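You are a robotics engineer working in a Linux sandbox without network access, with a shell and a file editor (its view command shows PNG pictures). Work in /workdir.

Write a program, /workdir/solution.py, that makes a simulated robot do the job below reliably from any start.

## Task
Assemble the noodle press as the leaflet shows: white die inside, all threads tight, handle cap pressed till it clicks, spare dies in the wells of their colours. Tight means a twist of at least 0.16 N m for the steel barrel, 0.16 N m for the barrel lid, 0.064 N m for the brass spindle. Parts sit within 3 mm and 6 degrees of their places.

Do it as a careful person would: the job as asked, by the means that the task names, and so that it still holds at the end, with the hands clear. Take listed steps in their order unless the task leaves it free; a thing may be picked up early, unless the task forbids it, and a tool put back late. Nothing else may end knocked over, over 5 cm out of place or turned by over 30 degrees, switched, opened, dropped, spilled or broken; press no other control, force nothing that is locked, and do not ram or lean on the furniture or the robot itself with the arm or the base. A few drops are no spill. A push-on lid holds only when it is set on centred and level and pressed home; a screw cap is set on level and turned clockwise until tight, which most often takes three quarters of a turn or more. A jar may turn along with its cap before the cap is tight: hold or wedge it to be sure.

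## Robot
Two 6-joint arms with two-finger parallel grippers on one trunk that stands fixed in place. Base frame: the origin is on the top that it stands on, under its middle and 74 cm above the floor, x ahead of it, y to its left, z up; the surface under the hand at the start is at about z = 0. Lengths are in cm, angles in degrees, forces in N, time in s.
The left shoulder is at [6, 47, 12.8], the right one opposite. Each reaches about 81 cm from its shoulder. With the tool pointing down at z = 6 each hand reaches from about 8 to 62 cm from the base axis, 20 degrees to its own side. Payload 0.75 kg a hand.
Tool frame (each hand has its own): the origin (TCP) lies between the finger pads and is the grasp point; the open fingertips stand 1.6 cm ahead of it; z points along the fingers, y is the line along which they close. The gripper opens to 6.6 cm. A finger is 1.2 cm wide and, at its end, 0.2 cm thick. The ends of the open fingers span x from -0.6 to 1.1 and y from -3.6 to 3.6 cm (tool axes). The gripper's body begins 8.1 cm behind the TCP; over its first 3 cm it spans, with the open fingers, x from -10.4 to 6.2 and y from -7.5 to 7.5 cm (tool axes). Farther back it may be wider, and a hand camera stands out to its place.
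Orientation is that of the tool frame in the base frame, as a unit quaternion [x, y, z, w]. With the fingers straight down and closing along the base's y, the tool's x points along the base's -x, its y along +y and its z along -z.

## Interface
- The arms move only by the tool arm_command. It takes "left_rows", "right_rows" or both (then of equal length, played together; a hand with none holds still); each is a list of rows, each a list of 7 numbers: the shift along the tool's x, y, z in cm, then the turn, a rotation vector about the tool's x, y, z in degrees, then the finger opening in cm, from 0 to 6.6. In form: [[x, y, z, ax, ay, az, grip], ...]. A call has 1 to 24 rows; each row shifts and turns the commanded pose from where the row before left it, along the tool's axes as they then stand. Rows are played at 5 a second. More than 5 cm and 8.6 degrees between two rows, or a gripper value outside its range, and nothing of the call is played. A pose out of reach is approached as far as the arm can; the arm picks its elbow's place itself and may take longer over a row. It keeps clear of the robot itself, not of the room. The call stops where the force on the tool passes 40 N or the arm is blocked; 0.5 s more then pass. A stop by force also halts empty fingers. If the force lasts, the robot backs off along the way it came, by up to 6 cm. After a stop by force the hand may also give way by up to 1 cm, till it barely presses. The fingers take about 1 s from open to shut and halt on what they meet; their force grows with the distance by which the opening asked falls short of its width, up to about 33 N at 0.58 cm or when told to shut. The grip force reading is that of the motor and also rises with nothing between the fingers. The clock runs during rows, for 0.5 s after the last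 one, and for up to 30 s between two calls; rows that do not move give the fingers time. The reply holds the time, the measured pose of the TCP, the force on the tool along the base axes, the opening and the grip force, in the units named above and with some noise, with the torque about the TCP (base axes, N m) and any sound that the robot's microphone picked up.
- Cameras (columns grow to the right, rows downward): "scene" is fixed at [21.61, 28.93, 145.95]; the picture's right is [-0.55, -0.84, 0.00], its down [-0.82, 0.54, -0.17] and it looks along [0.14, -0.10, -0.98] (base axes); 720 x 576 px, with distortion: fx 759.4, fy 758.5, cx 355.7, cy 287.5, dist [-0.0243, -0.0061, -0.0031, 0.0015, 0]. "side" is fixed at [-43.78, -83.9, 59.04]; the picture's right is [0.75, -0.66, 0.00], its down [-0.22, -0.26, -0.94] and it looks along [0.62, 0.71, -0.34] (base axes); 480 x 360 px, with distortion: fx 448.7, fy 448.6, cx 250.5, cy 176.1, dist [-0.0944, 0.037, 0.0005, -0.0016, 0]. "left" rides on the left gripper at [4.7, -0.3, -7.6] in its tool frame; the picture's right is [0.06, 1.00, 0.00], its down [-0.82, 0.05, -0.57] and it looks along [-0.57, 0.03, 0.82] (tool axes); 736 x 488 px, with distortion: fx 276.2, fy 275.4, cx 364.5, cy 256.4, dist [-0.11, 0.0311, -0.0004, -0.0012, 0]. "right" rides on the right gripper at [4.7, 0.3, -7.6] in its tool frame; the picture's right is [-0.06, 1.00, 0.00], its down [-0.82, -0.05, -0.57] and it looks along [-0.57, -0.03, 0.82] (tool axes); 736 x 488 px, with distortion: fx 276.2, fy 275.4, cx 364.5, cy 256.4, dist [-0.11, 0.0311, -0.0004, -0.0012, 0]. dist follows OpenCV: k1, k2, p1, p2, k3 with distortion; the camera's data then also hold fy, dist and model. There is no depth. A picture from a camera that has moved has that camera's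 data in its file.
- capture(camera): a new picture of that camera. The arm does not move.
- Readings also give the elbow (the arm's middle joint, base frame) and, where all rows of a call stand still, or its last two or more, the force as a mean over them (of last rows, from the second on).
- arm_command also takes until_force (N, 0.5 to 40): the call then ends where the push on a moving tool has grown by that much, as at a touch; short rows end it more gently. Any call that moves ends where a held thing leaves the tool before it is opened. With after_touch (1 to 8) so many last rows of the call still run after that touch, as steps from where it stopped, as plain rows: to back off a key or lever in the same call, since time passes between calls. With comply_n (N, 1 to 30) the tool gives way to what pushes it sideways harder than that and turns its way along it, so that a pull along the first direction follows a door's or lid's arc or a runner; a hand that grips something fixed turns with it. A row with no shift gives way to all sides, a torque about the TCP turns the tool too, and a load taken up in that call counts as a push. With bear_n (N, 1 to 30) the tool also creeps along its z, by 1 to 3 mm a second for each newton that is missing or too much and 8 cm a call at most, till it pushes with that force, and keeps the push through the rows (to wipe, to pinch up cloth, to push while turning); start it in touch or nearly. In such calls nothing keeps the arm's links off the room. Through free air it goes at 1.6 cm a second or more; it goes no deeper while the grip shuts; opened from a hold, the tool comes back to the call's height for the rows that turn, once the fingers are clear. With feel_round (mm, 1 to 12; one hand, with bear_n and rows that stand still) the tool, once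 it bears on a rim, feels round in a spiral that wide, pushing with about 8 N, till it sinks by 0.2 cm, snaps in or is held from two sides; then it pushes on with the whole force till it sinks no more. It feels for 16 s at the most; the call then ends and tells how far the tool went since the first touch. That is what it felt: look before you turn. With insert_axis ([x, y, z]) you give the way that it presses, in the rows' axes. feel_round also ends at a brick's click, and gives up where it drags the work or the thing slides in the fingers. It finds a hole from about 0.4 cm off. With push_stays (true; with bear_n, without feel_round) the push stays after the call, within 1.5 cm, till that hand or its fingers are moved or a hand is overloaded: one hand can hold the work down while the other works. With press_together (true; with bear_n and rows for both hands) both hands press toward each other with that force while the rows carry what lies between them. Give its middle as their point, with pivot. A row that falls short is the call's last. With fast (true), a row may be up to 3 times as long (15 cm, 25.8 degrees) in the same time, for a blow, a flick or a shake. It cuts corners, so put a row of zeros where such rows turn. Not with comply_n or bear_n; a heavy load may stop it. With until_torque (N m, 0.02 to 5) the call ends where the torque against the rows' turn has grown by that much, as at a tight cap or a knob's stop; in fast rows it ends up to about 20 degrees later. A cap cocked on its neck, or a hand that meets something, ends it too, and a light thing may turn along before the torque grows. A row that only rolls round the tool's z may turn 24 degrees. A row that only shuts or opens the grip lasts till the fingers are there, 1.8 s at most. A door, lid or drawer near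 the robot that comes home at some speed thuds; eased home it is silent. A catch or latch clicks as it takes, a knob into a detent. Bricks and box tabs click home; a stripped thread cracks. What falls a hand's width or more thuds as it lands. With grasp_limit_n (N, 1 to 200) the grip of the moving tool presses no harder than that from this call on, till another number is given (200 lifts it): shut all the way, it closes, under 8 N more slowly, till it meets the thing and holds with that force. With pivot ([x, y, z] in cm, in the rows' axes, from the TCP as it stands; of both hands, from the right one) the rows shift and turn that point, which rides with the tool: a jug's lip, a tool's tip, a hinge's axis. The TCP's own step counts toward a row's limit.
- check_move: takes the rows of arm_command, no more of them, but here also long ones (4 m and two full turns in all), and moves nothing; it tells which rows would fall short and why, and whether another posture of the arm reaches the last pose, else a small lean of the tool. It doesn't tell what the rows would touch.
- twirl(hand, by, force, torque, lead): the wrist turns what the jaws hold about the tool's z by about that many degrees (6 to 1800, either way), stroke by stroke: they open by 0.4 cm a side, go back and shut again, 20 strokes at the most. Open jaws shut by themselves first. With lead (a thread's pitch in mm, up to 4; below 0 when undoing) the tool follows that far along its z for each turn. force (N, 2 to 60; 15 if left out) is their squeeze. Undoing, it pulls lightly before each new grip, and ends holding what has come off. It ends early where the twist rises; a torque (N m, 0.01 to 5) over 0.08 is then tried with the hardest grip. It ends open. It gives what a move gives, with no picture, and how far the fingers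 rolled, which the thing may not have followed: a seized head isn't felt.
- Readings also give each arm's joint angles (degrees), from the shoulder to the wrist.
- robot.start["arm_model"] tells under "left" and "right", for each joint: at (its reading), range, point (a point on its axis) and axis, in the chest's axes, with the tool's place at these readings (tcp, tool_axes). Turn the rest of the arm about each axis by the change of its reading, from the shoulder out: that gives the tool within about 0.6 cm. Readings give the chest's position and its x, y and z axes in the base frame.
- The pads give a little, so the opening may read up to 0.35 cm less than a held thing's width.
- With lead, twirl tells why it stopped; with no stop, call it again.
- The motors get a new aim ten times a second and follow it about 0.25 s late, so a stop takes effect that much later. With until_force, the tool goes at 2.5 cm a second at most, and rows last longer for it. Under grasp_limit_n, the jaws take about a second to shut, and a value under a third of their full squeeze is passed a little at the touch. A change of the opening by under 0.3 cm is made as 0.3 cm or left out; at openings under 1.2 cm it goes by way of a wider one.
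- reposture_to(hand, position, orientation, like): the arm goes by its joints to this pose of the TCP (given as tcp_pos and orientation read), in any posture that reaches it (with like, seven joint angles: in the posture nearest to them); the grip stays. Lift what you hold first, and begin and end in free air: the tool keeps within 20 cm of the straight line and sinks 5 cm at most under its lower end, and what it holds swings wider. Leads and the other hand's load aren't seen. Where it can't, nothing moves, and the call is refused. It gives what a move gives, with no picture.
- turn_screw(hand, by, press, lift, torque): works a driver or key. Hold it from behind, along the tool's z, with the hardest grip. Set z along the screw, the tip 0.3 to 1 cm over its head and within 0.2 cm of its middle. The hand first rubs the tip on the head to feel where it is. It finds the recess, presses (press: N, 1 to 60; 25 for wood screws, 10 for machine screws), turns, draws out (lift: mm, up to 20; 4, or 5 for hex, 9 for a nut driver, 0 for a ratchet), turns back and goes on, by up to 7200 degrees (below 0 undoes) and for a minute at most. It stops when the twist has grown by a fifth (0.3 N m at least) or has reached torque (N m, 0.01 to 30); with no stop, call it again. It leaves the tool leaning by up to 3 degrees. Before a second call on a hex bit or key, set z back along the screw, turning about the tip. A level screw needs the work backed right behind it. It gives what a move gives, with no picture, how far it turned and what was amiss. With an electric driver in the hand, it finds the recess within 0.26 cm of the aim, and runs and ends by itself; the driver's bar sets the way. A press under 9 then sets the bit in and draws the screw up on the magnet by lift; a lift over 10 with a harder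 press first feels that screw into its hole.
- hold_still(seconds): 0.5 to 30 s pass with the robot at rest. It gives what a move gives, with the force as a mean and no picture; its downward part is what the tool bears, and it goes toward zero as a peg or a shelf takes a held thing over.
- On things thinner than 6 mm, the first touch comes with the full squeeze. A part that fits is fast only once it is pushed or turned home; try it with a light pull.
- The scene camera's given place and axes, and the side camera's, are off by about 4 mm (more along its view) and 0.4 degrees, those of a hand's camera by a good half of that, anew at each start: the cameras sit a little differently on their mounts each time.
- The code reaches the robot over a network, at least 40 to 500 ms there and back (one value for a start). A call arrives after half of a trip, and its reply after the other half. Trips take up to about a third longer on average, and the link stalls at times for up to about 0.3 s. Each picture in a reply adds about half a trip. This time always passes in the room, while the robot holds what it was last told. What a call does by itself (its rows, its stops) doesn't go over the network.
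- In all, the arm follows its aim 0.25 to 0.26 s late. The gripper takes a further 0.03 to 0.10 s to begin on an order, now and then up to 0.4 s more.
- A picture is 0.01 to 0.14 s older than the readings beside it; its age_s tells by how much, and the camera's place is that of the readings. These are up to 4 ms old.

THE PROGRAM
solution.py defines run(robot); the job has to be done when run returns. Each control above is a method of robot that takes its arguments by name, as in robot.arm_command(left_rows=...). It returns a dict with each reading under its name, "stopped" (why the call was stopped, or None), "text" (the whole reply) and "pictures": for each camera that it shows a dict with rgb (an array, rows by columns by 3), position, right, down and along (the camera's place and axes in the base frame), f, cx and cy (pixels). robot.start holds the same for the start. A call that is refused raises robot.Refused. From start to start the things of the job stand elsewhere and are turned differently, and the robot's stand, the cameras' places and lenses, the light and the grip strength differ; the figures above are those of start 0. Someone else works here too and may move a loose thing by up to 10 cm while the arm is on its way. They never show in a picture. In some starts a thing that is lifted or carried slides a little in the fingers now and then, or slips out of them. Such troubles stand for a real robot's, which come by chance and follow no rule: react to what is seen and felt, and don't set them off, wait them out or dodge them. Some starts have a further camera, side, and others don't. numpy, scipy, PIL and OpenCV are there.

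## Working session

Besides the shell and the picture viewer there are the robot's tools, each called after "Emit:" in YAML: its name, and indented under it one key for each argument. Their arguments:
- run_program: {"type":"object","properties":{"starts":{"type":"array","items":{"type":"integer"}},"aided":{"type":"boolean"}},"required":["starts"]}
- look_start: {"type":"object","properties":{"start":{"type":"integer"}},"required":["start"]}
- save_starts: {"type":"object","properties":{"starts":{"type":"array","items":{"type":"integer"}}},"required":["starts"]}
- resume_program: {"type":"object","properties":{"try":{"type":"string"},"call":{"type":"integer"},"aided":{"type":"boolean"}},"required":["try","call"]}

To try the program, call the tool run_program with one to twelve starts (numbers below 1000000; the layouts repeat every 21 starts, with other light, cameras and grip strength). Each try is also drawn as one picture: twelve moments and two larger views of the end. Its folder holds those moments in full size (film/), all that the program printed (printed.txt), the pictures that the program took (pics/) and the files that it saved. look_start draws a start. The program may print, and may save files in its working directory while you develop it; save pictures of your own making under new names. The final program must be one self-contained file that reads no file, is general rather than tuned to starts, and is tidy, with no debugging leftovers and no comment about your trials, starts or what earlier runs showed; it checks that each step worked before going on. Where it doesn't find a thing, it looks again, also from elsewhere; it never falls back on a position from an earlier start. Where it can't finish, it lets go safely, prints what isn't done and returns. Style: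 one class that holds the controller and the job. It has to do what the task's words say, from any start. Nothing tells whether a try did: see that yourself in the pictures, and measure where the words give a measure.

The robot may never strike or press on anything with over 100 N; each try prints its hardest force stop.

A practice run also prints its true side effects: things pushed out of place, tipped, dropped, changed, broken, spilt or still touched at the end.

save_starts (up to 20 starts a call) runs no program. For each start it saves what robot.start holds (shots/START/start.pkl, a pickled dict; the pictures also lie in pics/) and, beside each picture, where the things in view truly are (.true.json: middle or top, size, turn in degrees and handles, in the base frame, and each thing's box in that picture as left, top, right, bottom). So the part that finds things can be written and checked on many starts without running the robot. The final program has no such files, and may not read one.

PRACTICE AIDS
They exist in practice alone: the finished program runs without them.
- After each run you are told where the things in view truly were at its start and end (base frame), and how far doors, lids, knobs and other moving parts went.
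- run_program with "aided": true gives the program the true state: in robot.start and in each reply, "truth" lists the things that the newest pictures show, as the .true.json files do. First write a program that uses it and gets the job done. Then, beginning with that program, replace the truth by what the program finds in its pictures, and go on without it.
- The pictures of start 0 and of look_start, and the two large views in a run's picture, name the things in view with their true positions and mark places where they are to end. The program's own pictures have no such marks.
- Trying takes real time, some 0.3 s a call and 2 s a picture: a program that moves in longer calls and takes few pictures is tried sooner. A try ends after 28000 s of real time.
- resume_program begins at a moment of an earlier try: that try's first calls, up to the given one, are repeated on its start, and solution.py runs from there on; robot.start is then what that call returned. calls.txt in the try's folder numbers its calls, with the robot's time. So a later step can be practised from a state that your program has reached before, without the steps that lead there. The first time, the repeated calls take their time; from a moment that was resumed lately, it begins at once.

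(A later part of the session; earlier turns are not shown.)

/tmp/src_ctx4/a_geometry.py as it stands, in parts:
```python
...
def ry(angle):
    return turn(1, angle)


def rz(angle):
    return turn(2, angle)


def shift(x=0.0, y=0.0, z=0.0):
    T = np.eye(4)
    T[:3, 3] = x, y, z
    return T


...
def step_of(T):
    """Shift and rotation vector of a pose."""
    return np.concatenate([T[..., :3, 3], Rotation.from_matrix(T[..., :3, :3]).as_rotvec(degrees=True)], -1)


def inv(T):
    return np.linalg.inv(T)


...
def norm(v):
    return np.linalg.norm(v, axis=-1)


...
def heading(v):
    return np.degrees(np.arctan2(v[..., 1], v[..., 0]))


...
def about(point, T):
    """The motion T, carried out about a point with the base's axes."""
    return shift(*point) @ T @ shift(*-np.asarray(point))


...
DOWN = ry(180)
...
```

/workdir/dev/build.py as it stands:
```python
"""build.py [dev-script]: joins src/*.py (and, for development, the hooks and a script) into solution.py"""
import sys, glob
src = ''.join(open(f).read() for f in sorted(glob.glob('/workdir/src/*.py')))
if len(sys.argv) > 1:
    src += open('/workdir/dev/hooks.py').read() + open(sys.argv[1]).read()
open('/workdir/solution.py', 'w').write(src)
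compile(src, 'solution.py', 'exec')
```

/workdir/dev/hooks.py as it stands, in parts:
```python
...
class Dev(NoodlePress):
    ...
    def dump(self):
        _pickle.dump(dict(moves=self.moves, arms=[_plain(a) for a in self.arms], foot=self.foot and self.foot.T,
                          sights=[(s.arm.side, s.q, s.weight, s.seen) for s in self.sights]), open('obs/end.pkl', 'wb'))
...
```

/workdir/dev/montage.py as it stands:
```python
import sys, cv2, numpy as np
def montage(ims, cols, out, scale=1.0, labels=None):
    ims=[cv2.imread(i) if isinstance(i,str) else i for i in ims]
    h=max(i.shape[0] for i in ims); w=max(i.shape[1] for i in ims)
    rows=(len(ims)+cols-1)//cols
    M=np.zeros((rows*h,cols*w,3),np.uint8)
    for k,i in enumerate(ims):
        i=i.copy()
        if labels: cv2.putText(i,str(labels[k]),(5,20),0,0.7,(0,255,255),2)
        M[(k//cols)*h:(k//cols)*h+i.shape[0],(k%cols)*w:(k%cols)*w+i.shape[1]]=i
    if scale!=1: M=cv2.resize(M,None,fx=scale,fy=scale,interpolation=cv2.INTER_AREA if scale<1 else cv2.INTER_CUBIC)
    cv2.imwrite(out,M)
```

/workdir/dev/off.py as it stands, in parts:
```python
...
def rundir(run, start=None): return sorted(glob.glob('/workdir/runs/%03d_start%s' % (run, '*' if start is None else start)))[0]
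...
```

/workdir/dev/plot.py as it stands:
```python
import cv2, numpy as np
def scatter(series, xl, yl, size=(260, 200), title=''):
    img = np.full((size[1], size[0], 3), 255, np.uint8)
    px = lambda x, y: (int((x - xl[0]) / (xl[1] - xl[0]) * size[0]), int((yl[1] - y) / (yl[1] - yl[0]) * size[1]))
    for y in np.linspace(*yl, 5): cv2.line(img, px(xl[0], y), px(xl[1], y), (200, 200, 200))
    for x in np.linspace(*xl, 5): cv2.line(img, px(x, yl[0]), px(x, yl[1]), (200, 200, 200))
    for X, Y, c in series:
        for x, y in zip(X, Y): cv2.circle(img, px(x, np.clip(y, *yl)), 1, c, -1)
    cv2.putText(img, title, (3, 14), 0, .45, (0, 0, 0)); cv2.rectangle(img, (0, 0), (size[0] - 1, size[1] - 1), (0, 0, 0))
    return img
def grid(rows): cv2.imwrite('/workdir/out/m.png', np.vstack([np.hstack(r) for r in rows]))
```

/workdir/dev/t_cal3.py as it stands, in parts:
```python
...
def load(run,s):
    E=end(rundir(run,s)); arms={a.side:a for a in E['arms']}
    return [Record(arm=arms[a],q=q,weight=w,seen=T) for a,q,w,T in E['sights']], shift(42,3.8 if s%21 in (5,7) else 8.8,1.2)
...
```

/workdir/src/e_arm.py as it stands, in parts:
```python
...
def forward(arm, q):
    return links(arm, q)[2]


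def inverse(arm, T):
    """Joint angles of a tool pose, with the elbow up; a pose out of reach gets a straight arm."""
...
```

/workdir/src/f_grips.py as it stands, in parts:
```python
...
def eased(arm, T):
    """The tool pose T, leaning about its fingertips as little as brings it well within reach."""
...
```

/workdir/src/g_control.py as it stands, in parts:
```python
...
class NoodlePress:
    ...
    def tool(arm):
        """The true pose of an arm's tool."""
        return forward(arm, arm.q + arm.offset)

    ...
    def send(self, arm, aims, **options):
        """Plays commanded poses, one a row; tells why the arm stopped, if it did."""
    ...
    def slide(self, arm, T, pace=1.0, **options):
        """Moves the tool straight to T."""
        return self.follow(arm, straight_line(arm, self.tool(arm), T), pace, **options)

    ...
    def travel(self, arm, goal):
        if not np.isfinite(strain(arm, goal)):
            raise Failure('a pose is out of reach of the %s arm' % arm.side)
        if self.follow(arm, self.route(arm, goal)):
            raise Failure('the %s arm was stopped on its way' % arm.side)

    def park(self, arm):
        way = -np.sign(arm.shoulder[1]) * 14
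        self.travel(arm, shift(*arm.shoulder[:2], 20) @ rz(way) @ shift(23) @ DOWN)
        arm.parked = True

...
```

View /workdir/out/m.png

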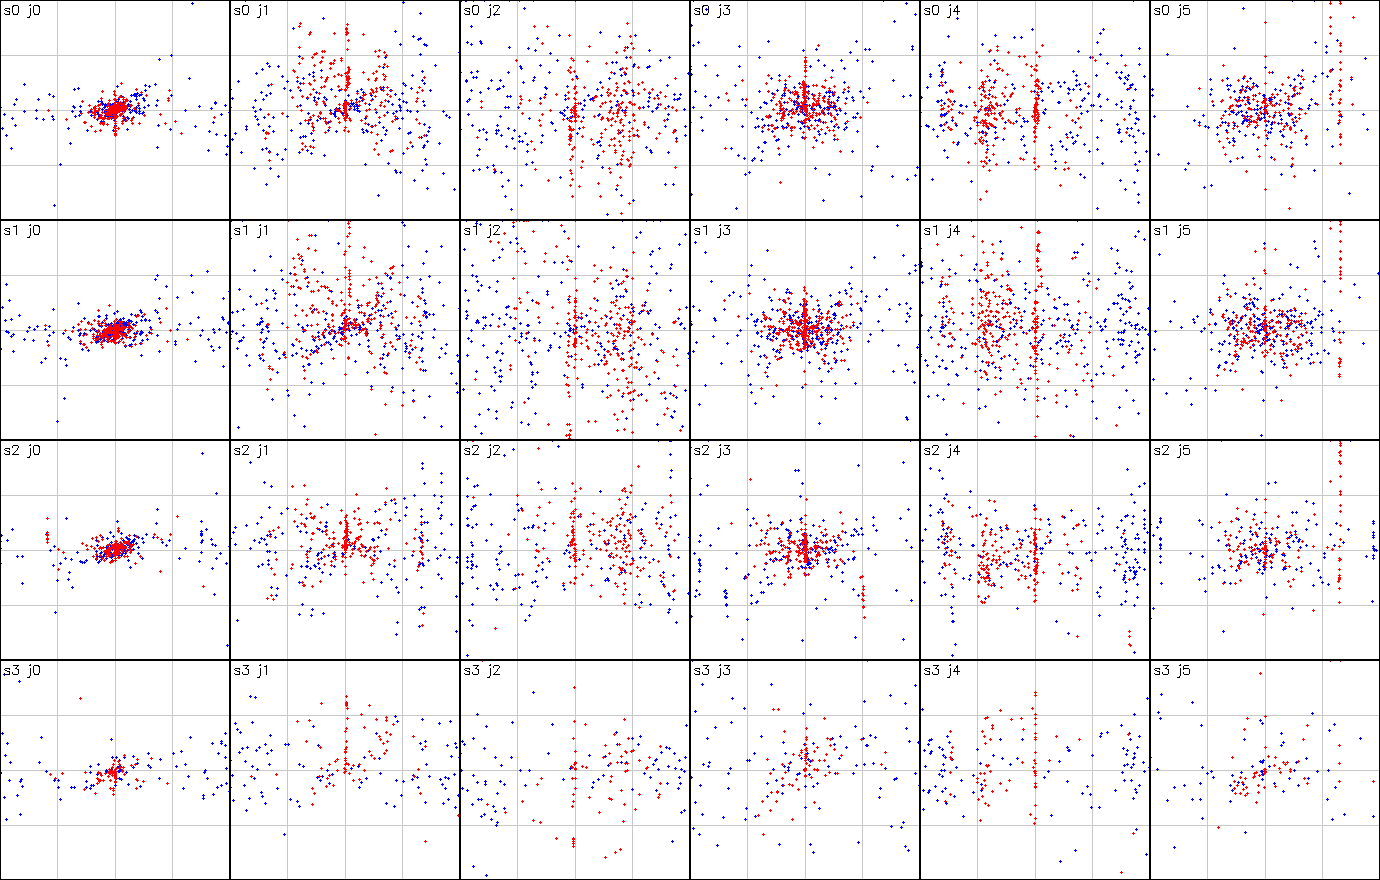

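```bash
cd /workdir && sed -n '130,142p' runs/022_start1/calls.txt | cut -c1-300; cat dev/t_moves.py | head -30; python3 - <<'EOF'
import pickle
s=pickle.load(open('/workdir/shots/0/start.pkl','rb'))
print({k:(v if k not in('pictures','text','arm_model') else '...') for k,v in s.items()})
print(s['arm_model']['left'])
EOF
```

```text
130 324.4 s arm_command
131 325.9 s arm_command
132 327.4 s arm_command
133 328.8 s arm_command
134 330.2 s arm_command
135 331.7 s arm_command
136 333.7 s arm_command
137 339.2 s arm_command
138 340.5 s arm_command
139 341.9 s arm_command
140 343.4 s arm_command
141 345.4 s arm_command
142 346.7 s arm_command
"""t_moves.py RUN START from to"""
from off import *
e=end(rundir(int(sys.argv[1]),sys.argv[2])); arms={a.side:a for a in e['arms']}
f=lambda v,n=2:' '.join(('%5.'+str(n)+'f')%x for x in v)
for m in e['moves']:
    if int(sys.argv[3])<=m['call']<=int(sys.argv[4]):
        a=arms[m['side']].nominal; err=(forward(a,m['q'])-forward(a,m['goal']))[:3,3]
        print(m['call'],'F' if m['kw'].get('free',True) else 'c','d',f(m['goal']-m['start'],1),'|miss',f(m['goal']-m['q']),'|xyz',f(err),'|b',f(m['bias'],1),'|dr',f(m['drag'],1))
{'stopped': None, 'text': '...', 'time': 0.0, 'left_tcp_pos': [42.89, 31.83, 22.58], 'left_orientation': [0.001, 1.0, 0.003, -0.004], 'left_force': [1.0, -0.5, -0.7], 'left_torque': [-0.02, 0.04, 0.0], 'left_width': 6.6, 'left_gripper_force': 0.0, 'left_joint angles': [22.4, 8.1, 0.0, 80.2, -0.1, 92.4, 22.3], 'left_elbow': [15.39, 43.1, 41.71], 'right_tcp_pos': [35.05, -5.06, 22.33], 'right_orientation': [-0.001, 1.0, -0.006, -0.004], 'right_force': [-0.6, -0.2, -0.4], 'right_torque': [0.06, 0.03, 0.01], 'right_width': 6.6, 'right_gripper_force': 0.0, 'right_joint angles': [55.3, 36.9, 0.0, 35.5, 0.0, 108.5, 55.1],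 'right_elbow': [19.01, -28.31, 33.21], 'chest position': [0.01, -0.02, 12.8], 'chest axes': [[1.0, 0.0, 0.0], [0.0, 1.0, 0.0], [0.0, 0.0, 1.0]], 'pictures': '...', 'arm_model': '...'}
{'at': [22.37, 8.1, 0.0, 80.18, -0.07, 92.35, 22.25], 'range': [[-175.0, 175.0], [-104.0, 70.0], [0.0, 0.0], [2.0, 178.0], [-175.0, 175.0], [-105.0, 126.0], [-175.0, 175.0]], 'point': [[6.0, 47.0, -4.8], [6.0, 47.0, 0.0], [6.0, 47.0, 0.0], [15.36, 43.15, 28.87], [33.85, 35.54, 29.47], [43.09, 31.74, 29.77], [42.99, 31.79, 19.29]], 'axis': [[0.0, 0.0, -1.0], [0.3805, 0.9248, 0.0], [0.0, 0.0, 0.0], [0.3805, 0.9248, 0.0], [-0.9244, 0.3804, -0.0301], [0.3805, 0.9248, 0.0012], [0.0097, -0.0053, 0.9999]], 'slides': [False, False, False, False, False, False, False], 'tcp': [42.9, 31.84, 9.79], 'tool_axes': [[-1.0, 0.0011, 0.0089], [0.0012, 1.0, 0.0053], [-0.0089, 0.0053, -0.9999]]}
```

```bash
cd /workdir && cat > dev/x10.py <<'EOF'
def run(robot):
    d = Dev(robot); arm = d.left; data = []; rng = np.random.default_rng(1)
    d.park(d.right)
    def play(tag, aims):
        d.send(arm, [forward(arm.nominal, a) for a in aims]); r = d.reply
        data.append(dict(tag=tag, aims=np.array(aims), aim=inverse(arm.nominal, arm.aim), t=r['time'], q=arm.q, j=r['left_joint angles'], pos=r['left_tcp_pos'], ori=r['left_orientation'], f=arm.force, tq=arm.torque))
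    for name, T in (('press', shift(42, 8.8, 13) @ rz(-47) @ ry(-12) @ rz(30) @ DOWN), ('near', shift(30, 25, 14) @ DOWN)):
        d.travel(arm, T); q0 = inverse(arm.nominal, arm.aim)
        for k in range(5): play((name, 'hold'), [q0])
        sign = np.array([1, 1, -1, 1, 1, 1]); size = np.array([0.06, 0.15, 0.12, 0.1, 0.1, 0.1])
        for k in [*range(1, 13), *range(11, -13, -1), *range(-11, 13), *range(11, -1, -1)]: play((name, 'stair'), [q0 + k * size * sign])
        for k in (6, 0, -6, 0, 12, 0, -12, 0, 24, 0, -24, 0):
            for _ in range(4): play((name, 'step'), [q0 + k * size * sign])
        a = np.zeros(6)
        for k in range(90):
            b = 0.6 * a + rng.normal(0, 6, 6) * size; n = rng.choice([1, 2, 4, 6])
            play((name, 'rand'), [q0 + x for x in np.linspace(a, b, n + 1)[1:]] + [q0 + b] * rng.choice([0, 1, 3])); a = b
    _pickle.dump(dict(data=data, nominal=arm.nominal), open('ident.pkl', 'wb'))
EOF
python3 dev/build.py dev/x10.py
```

```text
(no output)
```

Emit:
run_program:
  starts: [0,1,2]

```text
start 0: the program ran to its end; ended at 487 s after 433 calls; force stops 0; side effects: none; picture: runs/023_start0/film.png
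truly, at the start (base frame, cm): noodle bowl middle [41.9, 27.8, 3.3], turned 162.0 degrees; steel pillar middle [33.2, 44.9, 4.7], turned 77.0 degrees; steel pillar middle [32.5, 50.2, 3.5], turned 60.0 degrees; press bridge middle [40.4, 47.0, 2.0], turned -100.0 degrees; white noodle die middle [14.3, 25.5, 0.8], turned -96.0 degrees; red noodle die middle [29.1, -27.7, 2.0], turned -178.0 degrees; green noodle die middle [25.7, 11.8, 2.0], turned 112.0 degrees; yellow noodle die middle [39.5, -24.6, 2.0], turned -168.0 degrees; orange piston middle [15.6, 32.0, 2.5], turned 9.0 degrees; cross handle middle [53.0, -17.9, 1.4], turned -34.0 degrees; steel barrel middle [27.7, 26.4, 4.1], turned -93.0 degrees; barrel lid middle [22.6, 0.7, 2.4], turned -26.0 degrees; brass spindle middle [53.0, 8.9, 1.4], turned -8.0 degrees; handle cap middle [30.3, -12.1, 2.0], turned 123.0 degrees; noodle press leaflet middle [61.9, 38.8, 13.3], turned -90.0 degrees; press foot middle [39.1, 8.8, 2.6], turned -90.0 degrees
truly, at the end (base frame, cm): noodle bowl middle [41.9, 27.8, 3.3], turned 162.0 degrees; steel pillar middle [33.2, 44.9, 4.7], turned 77.0 degrees; steel pillar middle [32.5, 50.2, 3.5], turned 60.0 degrees; press bridge middle [40.4, 47.0, 2.0], turned -100.0 degrees; white noodle die middle [14.3, 25.5, 0.8], turned -96.0 degrees; red noodle die middle [29.1, -27.7, 2.0], turned -178.0 degrees; green noodle die middle [25.7, 11.8, 2.0], turned 112.0 degrees; yellow noodle die middle [39.5, -24.6, 2.0], turned -168.0 degrees; orange piston middle [15.6, 32.0, 2.5], turned 9.0 degrees; cross handle middle [53.0, -17.9, 1.4], turned -34.0 degrees; steel barrel middle [27.7, 26.4, 4.1], turned -93.0 degrees; barrel lid middle [22.6, 0.7, 2.4], turned -26.0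 degrees; brass spindle middle [53.0, 8.9, 1.4], turned -8.0 degrees; handle cap middle [30.3, -12.1, 2.0], turned 123.0 degrees; yellow t-shirt middle [31.6, -41.2, 1.2], its own corners (two of the hem, then the upper outer ends) [[19.1, -34.1, 0.2], [20.4, -33.8, 1.2], [29.2, -42.2, 1.6], [29.7, -43.8, 0.5]], the middle of its top edge [21.8, -48.3, 0.9], 25% lying open; pastry board middle [34.5, 8.8, 1.7], turned -90.0 degrees

start 1: the program ran to its end; ended at 522 s after 433 calls; force stops 0; side effects: none; picture: runs/023_start1/film.png
truly, at the start (base frame, cm): noodle bowl middle [41.0, 26.7, 3.3], turned -101.0 degrees; steel pillar middle [31.4, 28.0, 4.7], turned 71.0 degrees; steel pillar middle [31.5, 31.3, 4.7], turned -90.0 degrees; press bridge middle [37.1, 46.7, 2.0], turned -136.0 degrees; white noodle die middle [20.5, 45.0, 2.0], turned -170.0 degrees; red noodle die middle [39.5, -6.9, 2.0], turned -176.0 degrees; green noodle die middle [27.8, -25.0, 2.0], turned 28.0 degrees; yellow noodle die middle [39.2, -25.5, 2.0], turned 23.0 degrees; orange piston middle [15.0, 23.9, 1.9], turned 73.0 degrees; cross handle middle [53.2, -14.7, 1.3], turned 65.0 degrees; steel barrel middle [24.8, 29.9, 4.1], turned 61.0 degrees; barrel lid middle [25.1, 12.1, 2.4], turned -84.0 degrees; brass spindle middle [55.1, 7.8, 1.3], turned 20.0 degrees; handle cap middle [44.5, -23.3, 2.0], turned 115.0 degrees; pastry board middle [34.5, 8.8, 1.7], turned -90.0 degrees; press foot middle [39.1, 8.8, 2.6], turned -90.0 degrees
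truly, at the end (base frame, cm): noodle bowl middle [41.0, 26.7, 3.3], turned -101.0 degrees; steel pillar middle [31.4, 28.0, 4.7], turned 71.0 degrees; steel pillar middle [31.5, 31.3, 4.7], turned -90.0 degrees; press bridge middle [37.1, 46.7, 2.0], turned -136.0 degrees; white noodle die middle [20.5, 45.0, 2.0], turned -170.0 degrees; red noodle die middle [39.5, -6.9, 2.0], turned -176.0 degrees; green noodle die middle [27.8, -25.0, 2.0], turned 28.0 degrees; yellow noodle die middle [39.2, -25.5, 2.0], turned 23.0 degrees; orange piston middle [15.0, 23.9, 1.9], turned 73.0 degrees; cross handle middle [53.2, -14.7, 1.3], turned 65.0 degrees; steel barrel middle [24.8, 29.9, 4.1], turned 61.0 degrees; barrel lid middle [25.1, 12.1, 2.4], turned -84.0 degrees; brass spindle middle [55.1, 7.8, 1.3], turned 20.0 degrees; handle cap middle [44.5, -23.3, 2.0], turned 115.0 degrees; yellow t-shirt middle [31.6, -41.1, 1.2], its own corners (two of the hem, then the upper outer ends) [[19.1, -34.1, 0.2], [20.4, -33.7, 1.2], [29.2, -42.2, 1.6], [29.7, -43.8, 0.5]], the middle of its top edge [21.9, -48.3, 0.9], 25% lying open; pastry board middle [34.5, 8.8, 1.7], turned -90.0 degrees

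start 2: the program ran to its end; ended at 479 s after 433 calls; force stops 0; side effects: none; picture: runs/023_start2/film.png
truly, at the start (base frame, cm): noodle bowl middle [43.5, 28.3, 3.3], turned -90.0 degrees; steel pillar middle [32.9, 23.3, 4.7], turned 77.0 degrees; steel pillar middle [35.5, 31.3, 4.7], turned 177.0 degrees; press bridge middle [36.5, 47.4, 1.9], turned 114.0 degrees; white noodle die middle [21.1, 39.7, 2.0], turned -173.0 degrees; red noodle die middle [52.9, -16.2, 1.5], turned -157.0 degrees; green noodle die middle [37.8, -10.3, 2.0], turned 11.0 degrees; yellow noodle die middle [26.3, -10.8, 2.0], turned -4.0 degrees; orange piston middle [16.1, 33.5, 2.6], turned 90.0 degrees; cross handle middle [31.9, -23.5, 1.8], turned -33.0 degrees; steel barrel middle [23.5, 23.8, 4.1], turned -90.0 degrees; barrel lid middle [42.9, -23.6, 2.4], turned 156.0 degrees; brass spindle middle [31.3, -14.8, 2.5], turned 11.0 degrees; handle cap middle [26.9, 13.2, 2.0], turned -65.0 degrees; noodle press leaflet middle [61.9, 38.8, 13.3], turned -90.0 degrees; press foot middle [39.1, 8.8, 2.6], turned -90.0 degrees
truly, at the end (base frame, cm): noodle bowl middle [43.5, 28.3, 3.3], turned -90.0 degrees; steel pillar middle [32.9, 23.3, 4.7], turned 77.0 degrees; steel pillar middle [35.5, 31.3, 4.7], turned 177.0 degrees; press bridge middle [36.5, 47.4, 1.9], turned 114.0 degrees; white noodle die middle [21.1, 39.7, 2.0], turned -173.0 degrees; red noodle die middle [52.9, -16.2, 1.5], turned -157.0 degrees; green noodle die middle [37.8, -10.3, 2.0], turned 11.0 degrees; yellow noodle die middle [26.3, -10.8, 2.0], turned -4.0 degrees; orange piston middle [16.1, 33.5, 2.6], turned 90.0 degrees; cross handle middle [31.9, -23.5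, 1.8], turned -33.0 degrees; steel barrel middle [23.5, 23.8, 4.1], turned -90.0 degrees; barrel lid middle [42.9, -23.6, 2.4], turned 156.0 degrees; brass spindle middle [31.3, -14.8, 2.5], turned 11.0 degrees; handle cap middle [26.9, 13.2, 2.0], turned -65.0 degrees; yellow t-shirt middle [31.6, -41.2, 1.2], its own corners (two of the hem, then the upper outer ends) [[19.1, -34.1, 0.2], [20.4, -33.8, 1.2], [29.2, -42.2, 1.6], [29.7, -43.8, 0.5]], the middle of its top edge [21.8, -48.3, 0.9], 25% lying open; pastry board middle [34.5, 8.8, 1.7], turned -90.0 degrees
```

```bash
cd /workdir/dev && cat > t_id.py <<'EOF'
from off import *
from plot import *
def load(s):
    D = pickle.load(open(rundir(23, s) + '/ident.pkl', 'rb')); return D['data'], D['nominal']
def jq(j): return np.array(j)[..., [0, 1, 3, 4, 5, 6]]
if __name__ == '__main__':
    rows = []
    for s in (0, 1, 2):
        D, nom = load(s); J = jq([d['j'] for d in D]); Q = np.array([d['q'] for d in D])
        sg = np.sign([np.corrcoef(J[:, j], Q[:, j])[0, 1] for j in range(6)]); off = (Q - sg * J)
        print(s, sg, off.mean(0), off.std(0), 'by posture', off[:200].mean(0) - off[-200:].mean(0), 'dt', np.median(np.diff([d['t'] for d in D[:70]])))
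        for name in ('press', 'near'):
            S = [d for d in D if d['tag'] == (name, 'stair')]; A = np.array([d['aim'] for d in S]); q = sg * jq([d['j'] for d in S]) + off.mean(0); a0 = A[-1]
            if s == 0: print(name, a0)
            if name == 'press' or s == 0: rows.append([scatter([(A[:, j] - a0[j], q[:, j] - a0[j], (255, 0, 0))], (-2, 2), (-2, 2), (220, 220), 's%d %s j%d' % (s, name, j)) for j in range(6)])
    grid(rows)
EOF
python3 t_id.py
```

```text
0 [-1.  1.  1. -1.  1. -1.] [ -0.01  11.21 -11.21   0.03  -0.04  -0.07] [0.04 0.05 0.07 0.06 0.07 0.07] by posture [ 0.01 -0.01  0.03  0.   -0.03 -0.01] dt 0.7999999999999972
press [-46.66  36.83  61.18   0.18  69.41 -29.65]
near [-42.48   7.21 100.65  -0.02  72.12 -42.45]
1 [-1.  1.  1. -1.  1. -1.] [ -0.01  11.2  -11.19   0.03  -0.05  -0.06] [0.04 0.05 0.07 0.06 0.07 0.07] by posture [ 0.01 -0.01  0.04 -0.01 -0.03  0.  ] dt 0.8000000000000043
2 [-1.  1.  1. -1.  1. -1.] [ -0.01  11.21 -11.2    0.03  -0.06  -0.06] [0.04 0.05 0.06 0.06 0.07 0.07] by posture [ 0.01 -0.01  0.02  0.   -0.01 -0.01] dt 0.7000000000000028
```

View /workdir/out/m.png

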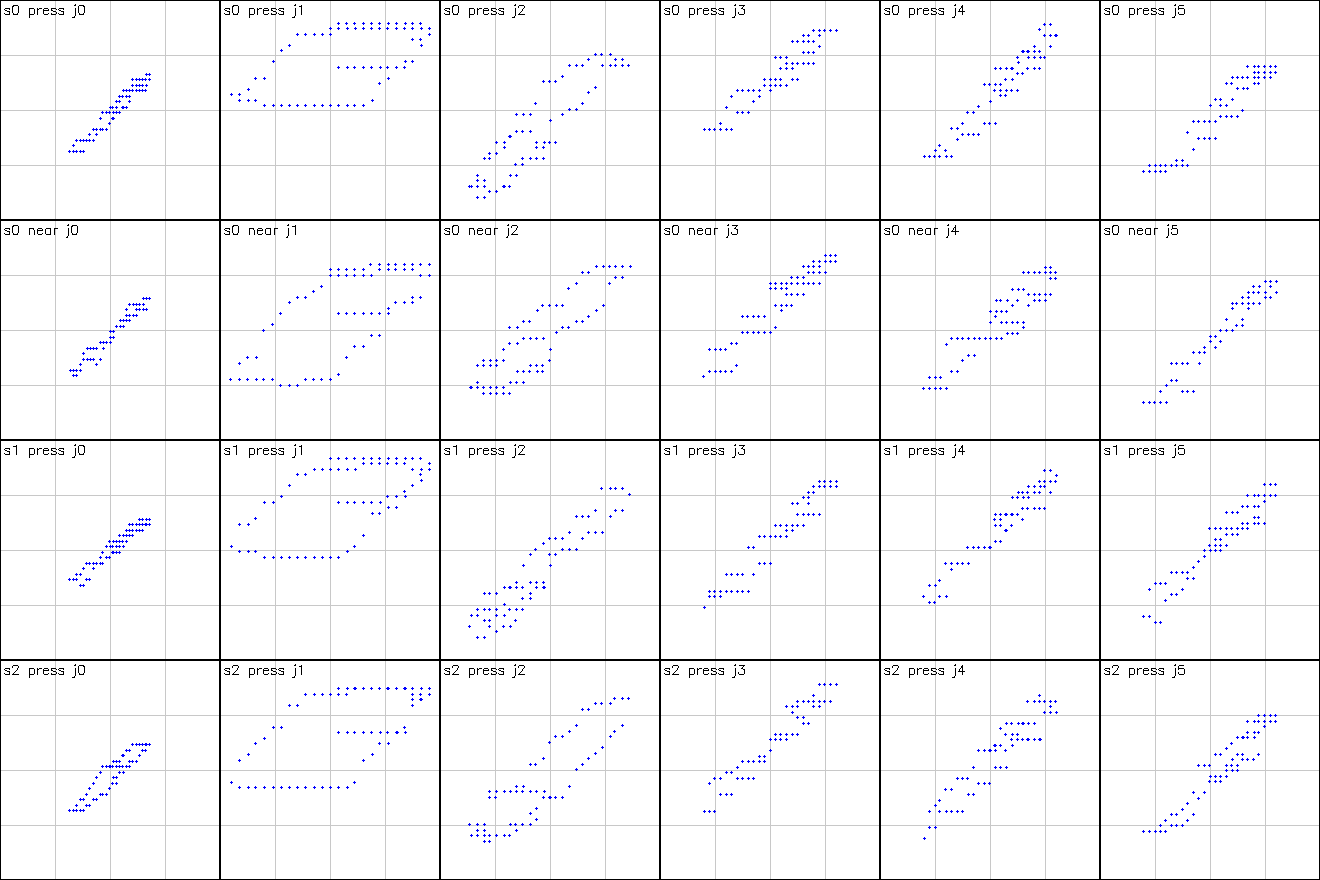

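```bash
cd /workdir/dev && cat > t_id2.py <<'EOF'
from t_id import *
rows = []
for s in (0, 1):
    D, nom = load(s); D = D[:216]; q = np.array([-1, 1, 1, -1, 1, -1]) * jq([d['j'] for d in D]) + [0, 11.2, -11.2, 0, -0.05, -0.05]; A = np.array([d['aim'] for d in D]); a0 = A[0]; n = np.arange(len(D))
    for j in range(6):
        if s == 0 or j in (2, 4):
            img = scatter([(n, A[:, j] - a0[j], (0, 0, 255)), (n, q[:, j] - a0[j], (255, 0, 0))], (0, 130), (-3, 3), (1300, 150), 's%d j%d' % (s, j)); rows.append([img])
grid(rows)
EOF
python3 t_id2.py
```

```text
(no output)
```

View /workdir/out/m.png

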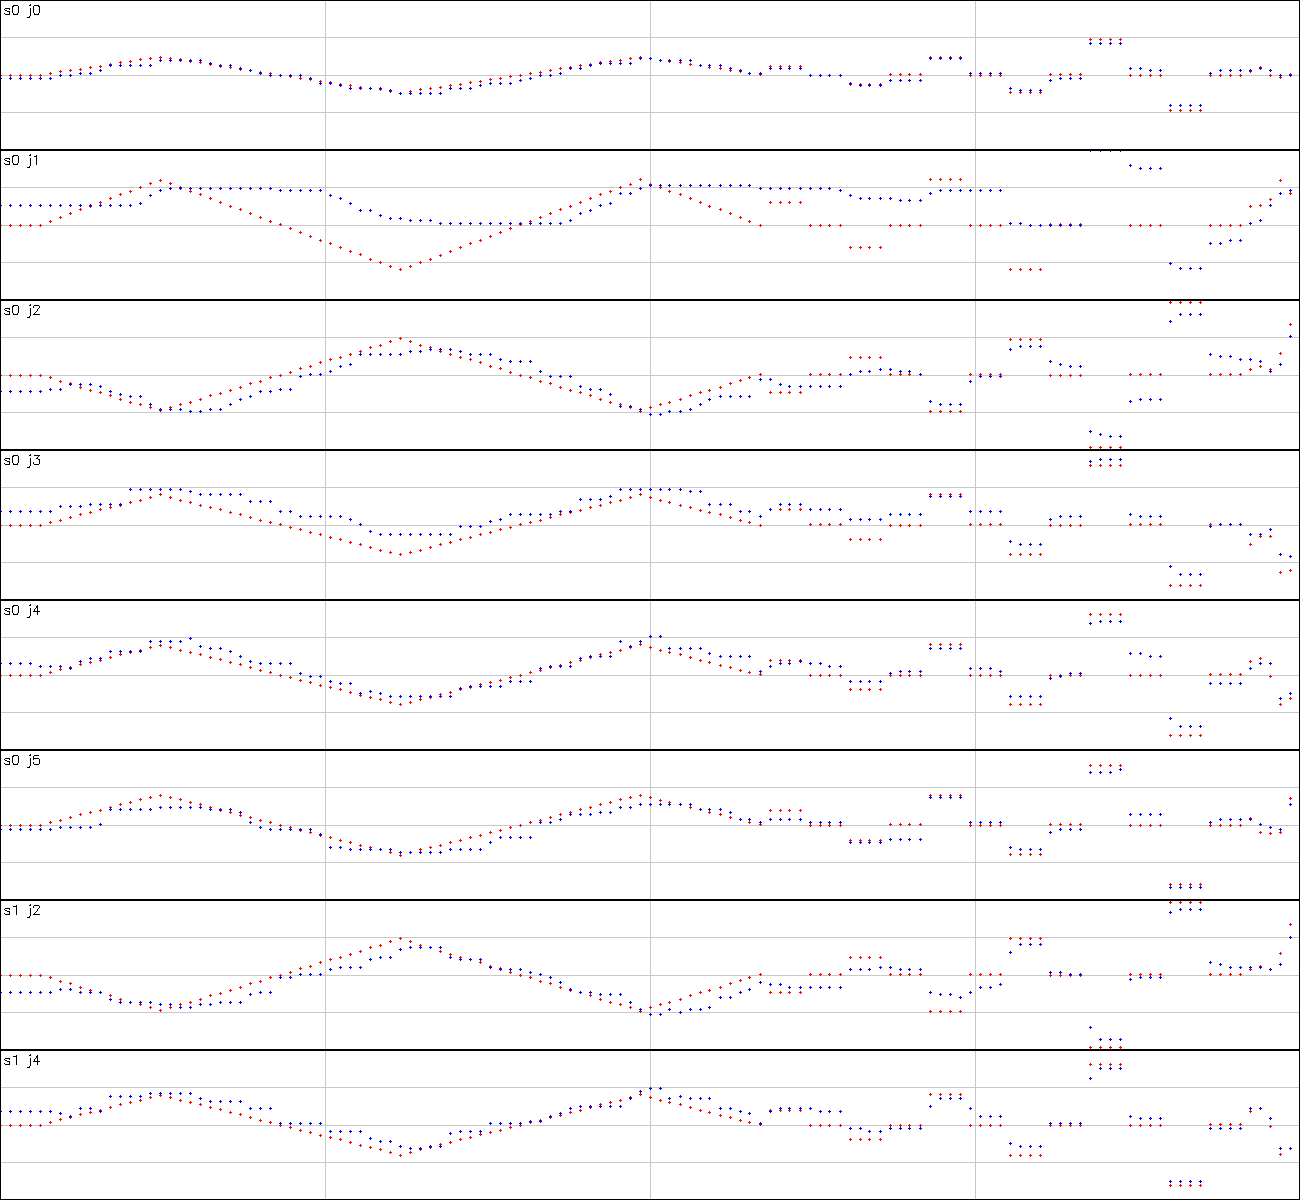

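```bash
cd /workdir/dev && cat > t_id3.py <<'EOF'
from t_id import *
rows = []
for s in (0, 1, 2):
  for name in ('press', 'near'):
    D, nom = load(s); D = [d for d in D if d['tag'][0] == name]
    q = (np.array([-1, 1, 1, -1, 1, -1]) * jq([d['j'] for d in D]) + [0, 11.2, -11.2, 0, -0.05, -0.05]) * 0.75 + 0.25 * np.array([d['q'] for d in D]); A = np.array([d['aim'] for d in D])
    tags = np.array([d['tag'][1] for d in D])[1:]
    def pred(p): return np.clip(q[:-1], A[1:] - p[:6] - abs(p[6:]), A[1:] - p[:6] + abs(p[6:]))
    p = least_squares(lambda p: (pred(p) - q[1:]).ravel(), np.r_[0, -.7, 0, 0, 0, 0, .1, 1, .3, .2, .2, .2]).x; R = q[1:] - pred(p)
    print(s, name, 'sag', p[:6], 'f', abs(p[6:]), 'res stair', R[tags == 'stair'].std(0), 'rand', R[tags == 'rand'].std(0))
    k = tags == 'rand'
    if name == 'press':
        print(np.corrcoef(R[k].T)[1:5, 1:5].ravel())
        n = np.array([len(d['aims']) for d in D])[1:]; u = A[1:] - p[:6] - q[:-1]
        rows.append([scatter([(u[k & (n <= 2), j], (q[1:] - q[:-1] - u)[k & (n <= 2), j], (255, 0, 0)), (u[k & (n > 2), j], (q[1:] - q[:-1] - u)[k & (n > 2), j], (0, 0, 255)), (u[~k, j], (q[1:] - q[:-1] - u)[~k, j], (0, 160, 0))], (-3, 3), (-1.6, 1.6), (230, 260), 's%d j%d' % (s, j)) for j in range(6)])
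grid(rows)
EOF
python3 t_id3.py
```

```text
0 press sag [ 0.06 -0.75  0.13 -0.39 -0.21  0.16] f [0.12 1.25 0.42 0.22 0.24 0.23] res stair [0.06 0.06 0.13 0.13 0.14 0.11] rand [0.07 0.08 0.17 0.12 0.17 0.16]
[ 1.   -0.34  0.13  0.25 -0.34  1.    0.03 -0.39  0.13  0.03  1.   -0.1   0.25 -0.39 -0.1   1.  ]
0 near sag [ 0.1  -0.14 -0.04 -0.34  0.02  0.27] f [0.11 0.96 0.43 0.21 0.27 0.17] res stair [0.08 0.08 0.1  0.12 0.13 0.12] rand [0.1  0.1  0.12 0.13 0.14 0.19]
1 press sag [ 0.04 -0.79  0.13 -0.13 -0.21  0.04] f [0.13 1.16 0.33 0.16 0.2  0.19] res stair [0.06 0.06 0.11 0.12 0.13 0.13] rand [0.06 0.08 0.2  0.13 0.21 0.15]
[ 1.   -0.27  0.1   0.21 -0.27  1.   -0.01 -0.7   0.1  -0.01  1.   -0.05  0.21 -0.7  -0.05  1.  ]
1 near sag [ 0.   -0.23 -0.06 -0.04  0.05 -0.  ] f [0.13 0.82 0.38 0.17 0.21 0.17] res stair [0.07 0.07 0.09 0.12 0.1  0.11] rand [0.1  0.09 0.12 0.14 0.14 0.19]
2 press sag [ 0.11 -0.59 -0.01 -0.46 -0.12  0.17] f [0.16 1.11 0.42 0.16 0.24 0.19] res stair [0.05 0.07 0.11 0.12 0.13 0.13] rand [0.06 0.07 0.16 0.14 0.18 0.17]
[ 1.   -0.36  0.12  0.32 -0.36  1.   -0.16 -0.53  0.12 -0.16  1.   -0.03  0.32 -0.53 -0.03  1.  ]
2 near sag [ 0.12 -0.02 -0.14 -0.32  0.07  0.21] f [0.14 0.82 0.43 0.21 0.27 0.15] res stair [0.06 0.09 0.07 0.11 0.11 0.1 ] rand [0.1  0.1  0.1  0.14 0.14 0.15]
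```

View /workdir/out/m.png

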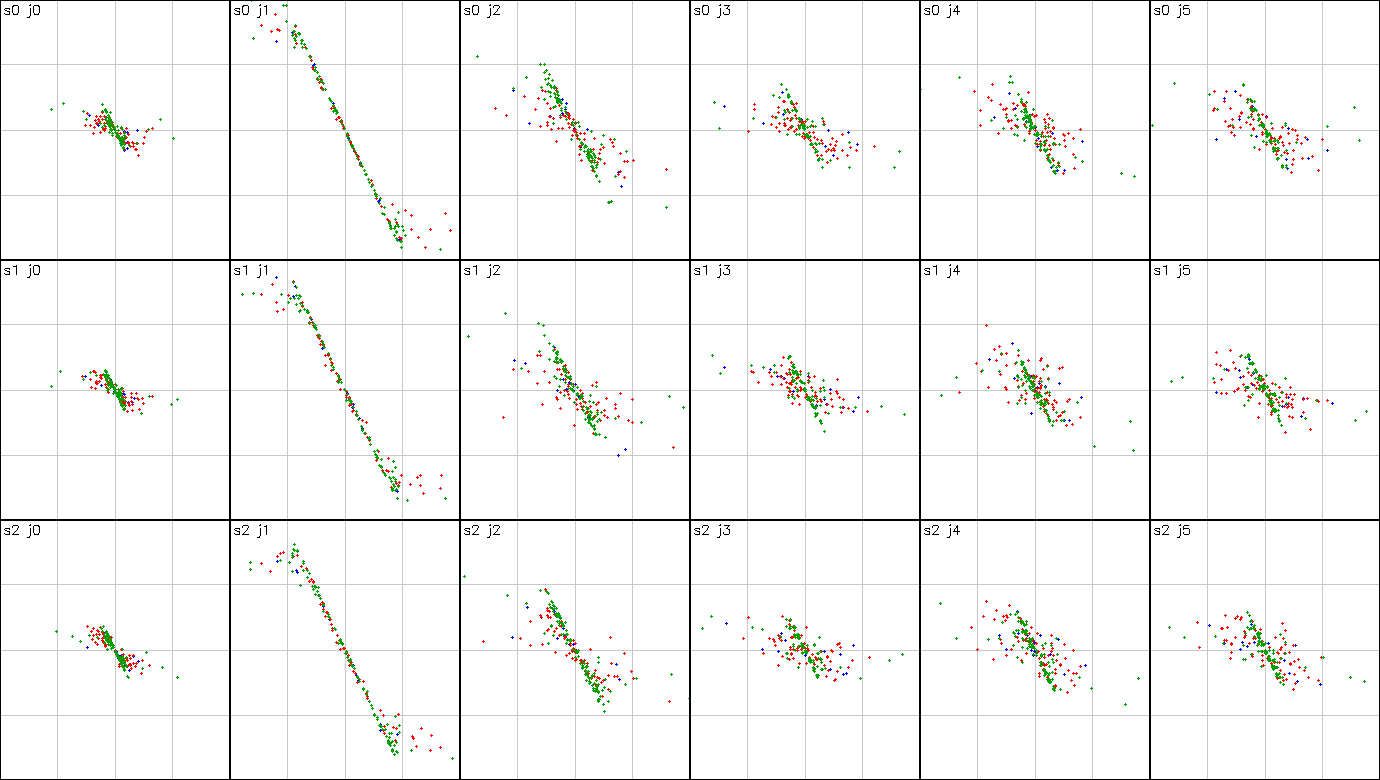

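```bash
cd /workdir && cat > dev/x11.py <<'EOF'
def trail2(q, play):
    load = 43 * np.sin(np.radians(q[1])) + 30 * np.sin(np.radians(q[1] + q[2]))
    return np.array([0, 0.79 - 0.0272 * load, 0, 0, 0, 0]) + play * np.array([0.13, 0.4 + 0.0139 * load, 0.4, 0.19, 0.24, 0.19])
class X(Dev):
    release, lazy, keep = True, False, False
    def follow(self, arm, path, pace=2.6, rest=1, free=True, **options):
        steps = step_of(inv(forward(arm, path[:-1])) @ forward(arm, path[1:]))
        way = np.r_[0, np.cumsum(np.maximum(norm(steps[:, :3]), norm(steps[:, 3:]) / 2.8) + 1e-9)]
        count = int(way[-1] / pace) + 1
        shares = np.ones(count) if count < 3 else np.r_[0.5, np.ones(count - 1), 0.5, 0.15]
        marks = way[-1] * np.cumsum(shares) / shares.sum()
        aims, last, play = [], arm.q, getattr(arm, 'play', np.zeros(6)) * self.keep
        for q in np.stack([np.interp(marks, way, angles) for angles in path.T], 1) - arm.offset:
            play, last = np.clip(play + (q - last) / 0.1, -1, 1), q
            aims.append(forward(arm.nominal, q + trail2(q, play)))
        before = arm.q; arm.play = play
        stop = self.send(arm, aims + rest * aims[-1:] + self.release * [forward(arm.nominal, q + trail2(q, 0))], **options)
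        arm.miss = q - arm.q
        if free and not stop:
            arm.n = getattr(arm, 'n', 0) + 1
            arm.aim = forward(arm.nominal, inverse(arm.nominal, arm.aim) - max(1 / (arm.n + 1), 0.12) * arm.miss * np.abs(play))
        self.moves.append(dict(side=arm.side, goal=q, start=before, q=arm.q, play=play, tag=self.tag, free=free))
        return stop
    def inch(self, arm, T, **options):
        if self.lazy:
            q = arm.q + arm.offset
            poses = about(T[:3, 3], rz(q[0]) @ ry(np.linspace(-0.9, 0.9, 61)) @ rz(-q[0])) @ T
            off = np.abs(inverse(arm, poses)[:, 1] - q[1])
            if off.min() < 0.04: T = poses[off.argmin()]
        return self.slide(arm, T, **options)
def run(robot):
    d = X(robot); arm = d.left; data = []; rng = np.random.default_rng(1); d.park(d.right)
    spots = [(42, 1.2, 9), (42, 16.4, 9), (42, 8.8, 13), (42, 8.8, 17), (42, 8.8, 20.5), (42, 3.8, 15), (42, 3.8, 20.5), (30, 28, 12), (33, 8, 10)]
    for rep in range(2):
      for p in spots:
        base = shift(*p) @ rz(heading(np.array(p) - arm.shoulder)); T = eased(arm, base @ ry(-15 * rep) @ rz(rng.uniform(-60, 60)) @ DOWN @ shift(z=-1.5)) @ shift(z=1.5)
        if rep and p[2] > 20: T = base @ ry(-35) @ DOWN
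        for mode in rng.permutation(5):
            d.release, d.lazy, d.keep = [(1, 0, 0), (1, 1, 0), (0, 1, 0), (0, 1, 1), (0, 0, 1)][mode]; d.tag = int(mode)
            d.slide(arm, eased(arm, shift(*rng.uniform(-0.3, 0.3, 2), 1.2) @ T), pace=2) if norm((d.tool(arm) - T)[:3, 3]) < 4 else d.travel(arm, eased(arm, shift(z=1.2) @ T))
            d.slide(arm, T, pace=0.5); n = 0
            for n in range(7):
                miss = (T - d.tool(arm))[:3, 3]
                if norm(miss[:2]) < 0.05 or n == 6: break
                d.inch(arm, shift(z=-miss[2]) @ T if abs(miss[2]) < 0.4 else T, rest=2)
            errs = [step_of(inv(base) @ d.tool(arm) @ inv(T) @ base)]; z = errs[0][2]
            for k in range(5):
                z -= 0.3; d.inch(arm, shift(z=z) @ T, pace=0.2, free=False)
                errs.append(step_of(inv(shift(z=z) @ base) @ d.tool(arm) @ inv(T) @ base))
            data.append(dict(mode=int(mode), p=p, rep=rep, n=n, errs=np.array(errs), q=arm.q))
    _pickle.dump(dict(data=data, moves=d.moves), open('ident.pkl', 'wb'))
EOF
python3 dev/build.py dev/x11.py
```

```text
(no output)
```

Emit:
run_program:
  starts: [1,2]

```text
start 1: the program ran to its end; ended at 1179 s after 781 calls; force stops 0; side effects: none; picture: runs/024_start1/film.png
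truly, at the start (base frame, cm): noodle bowl middle [41.0, 26.7, 3.3], turned -101.0 degrees; steel pillar middle [31.4, 28.0, 4.7], turned 71.0 degrees; steel pillar middle [31.5, 31.3, 4.7], turned -90.0 degrees; press bridge middle [37.1, 46.7, 2.0], turned -136.0 degrees; white noodle die middle [20.5, 45.0, 2.0], turned -170.0 degrees; red noodle die middle [39.5, -6.9, 2.0], turned -176.0 degrees; green noodle die middle [27.8, -25.0, 2.0], turned 28.0 degrees; yellow noodle die middle [39.2, -25.5, 2.0], turned 23.0 degrees; orange piston middle [15.0, 23.9, 1.9], turned 73.0 degrees; cross handle middle [53.2, -14.7, 1.3], turned 65.0 degrees; steel barrel middle [24.8, 29.9, 4.1], turned 61.0 degrees; barrel lid middle [25.1, 12.1, 2.4], turned -84.0 degrees; brass spindle middle [55.1, 7.8, 1.3], turned 20.0 degrees; handle cap middle [44.5, -23.3, 2.0], turned 115.0 degrees; pastry board middle [34.5, 8.8, 1.7], turned -90.0 degrees; press foot middle [39.1, 8.8, 2.6], turned -90.0 degrees
truly, at the end (base frame, cm): noodle bowl middle [41.0, 26.7, 3.3], turned -101.0 degrees; steel pillar middle [31.4, 28.0, 4.7], turned 71.0 degrees; steel pillar middle [31.5, 31.3, 4.7], turned -90.0 degrees; press bridge middle [37.1, 46.7, 2.0], turned -136.0 degrees; white noodle die middle [20.5, 45.0, 2.0], turned -170.0 degrees; red noodle die middle [39.5, -6.9, 2.0], turned -176.0 degrees; green noodle die middle [27.8, -25.0, 2.0], turned 28.0 degrees; yellow noodle die middle [39.2, -25.5, 2.0], turned 23.0 degrees; orange piston middle [15.0, 23.9, 1.9], turned 73.0 degrees; cross handle middle [53.2, -14.7, 1.3], turned 65.0 degrees; steel barrel middle [24.8, 29.9, 4.1], turned 61.0 degrees; barrel lid middle [25.1, 12.1, 2.4], turned -84.0 degrees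; brass spindle middle [55.1, 7.8, 1.3], turned 20.0 degrees; handle cap middle [44.5, -23.3, 2.0], turned 115.0 degrees; pastry board middle [34.5, 8.8, 1.7], turned -90.0 degrees; press foot middle [39.1, 8.8, 2.6], turned -90.0 degrees

start 2: the program ran to its end; ended at 1129 s after 794 calls; force stops 0; side effects: none; picture: runs/024_start2/film.png
truly, at the start (base frame, cm): noodle bowl middle [43.5, 28.3, 3.3], turned -90.0 degrees; steel pillar middle [32.9, 23.3, 4.7], turned 77.0 degrees; steel pillar middle [35.5, 31.3, 4.7], turned 177.0 degrees; press bridge middle [36.5, 47.4, 1.9], turned 114.0 degrees; white noodle die middle [21.1, 39.7, 2.0], turned -173.0 degrees; red noodle die middle [52.9, -16.2, 1.5], turned -157.0 degrees; green noodle die middle [37.8, -10.3, 2.0], turned 11.0 degrees; yellow noodle die middle [26.3, -10.8, 2.0], turned -4.0 degrees; orange piston middle [16.1, 33.5, 2.6], turned 90.0 degrees; cross handle middle [31.9, -23.5, 1.8], turned -33.0 degrees; steel barrel middle [23.5, 23.8, 4.1], turned -90.0 degrees; barrel lid middle [42.9, -23.6, 2.4], turned 156.0 degrees; brass spindle middle [31.3, -14.8, 2.5], turned 11.0 degrees; handle cap middle [26.9, 13.2, 2.0], turned -65.0 degrees; noodle press leaflet middle [61.9, 38.8, 13.3], turned -90.0 degrees; press foot middle [39.1, 8.8, 2.6], turned -90.0 degrees
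truly, at the end (base frame, cm): noodle bowl middle [43.5, 28.3, 3.3], turned -90.0 degrees; steel pillar middle [32.9, 23.3, 4.7], turned 77.0 degrees; steel pillar middle [35.5, 31.3, 4.7], turned 177.0 degrees; press bridge middle [36.5, 47.4, 1.9], turned 114.0 degrees; white noodle die middle [21.1, 39.7, 2.0], turned -173.0 degrees; red noodle die middle [52.9, -16.2, 1.5], turned -157.0 degrees; green noodle die middle [37.8, -10.3, 2.0], turned 11.0 degrees; yellow noodle die middle [26.3, -10.8, 2.0], turned -4.0 degrees; orange piston middle [16.1, 33.5, 2.6], turned 90.0 degrees; cross handle middle [31.9, -23.5, 1.8], turned -33.0 degrees; steel barrel middle [23.5, 23.8, 4.1], turned -90.0 degrees; barrel lid middle [42.9, -23.6, 2.4], turned 156.0 degrees; brass spindle middle [31.3, -14.8, 2.5], turned 11.0 degrees; handle cap middle [26.9, 13.2, 2.0], turned -65.0 degrees; pastry board middle [34.5, 8.8, 1.7], turned -90.0 degrees; press foot middle [39.1, 8.8, 2.6], turned -90.0 degrees
```

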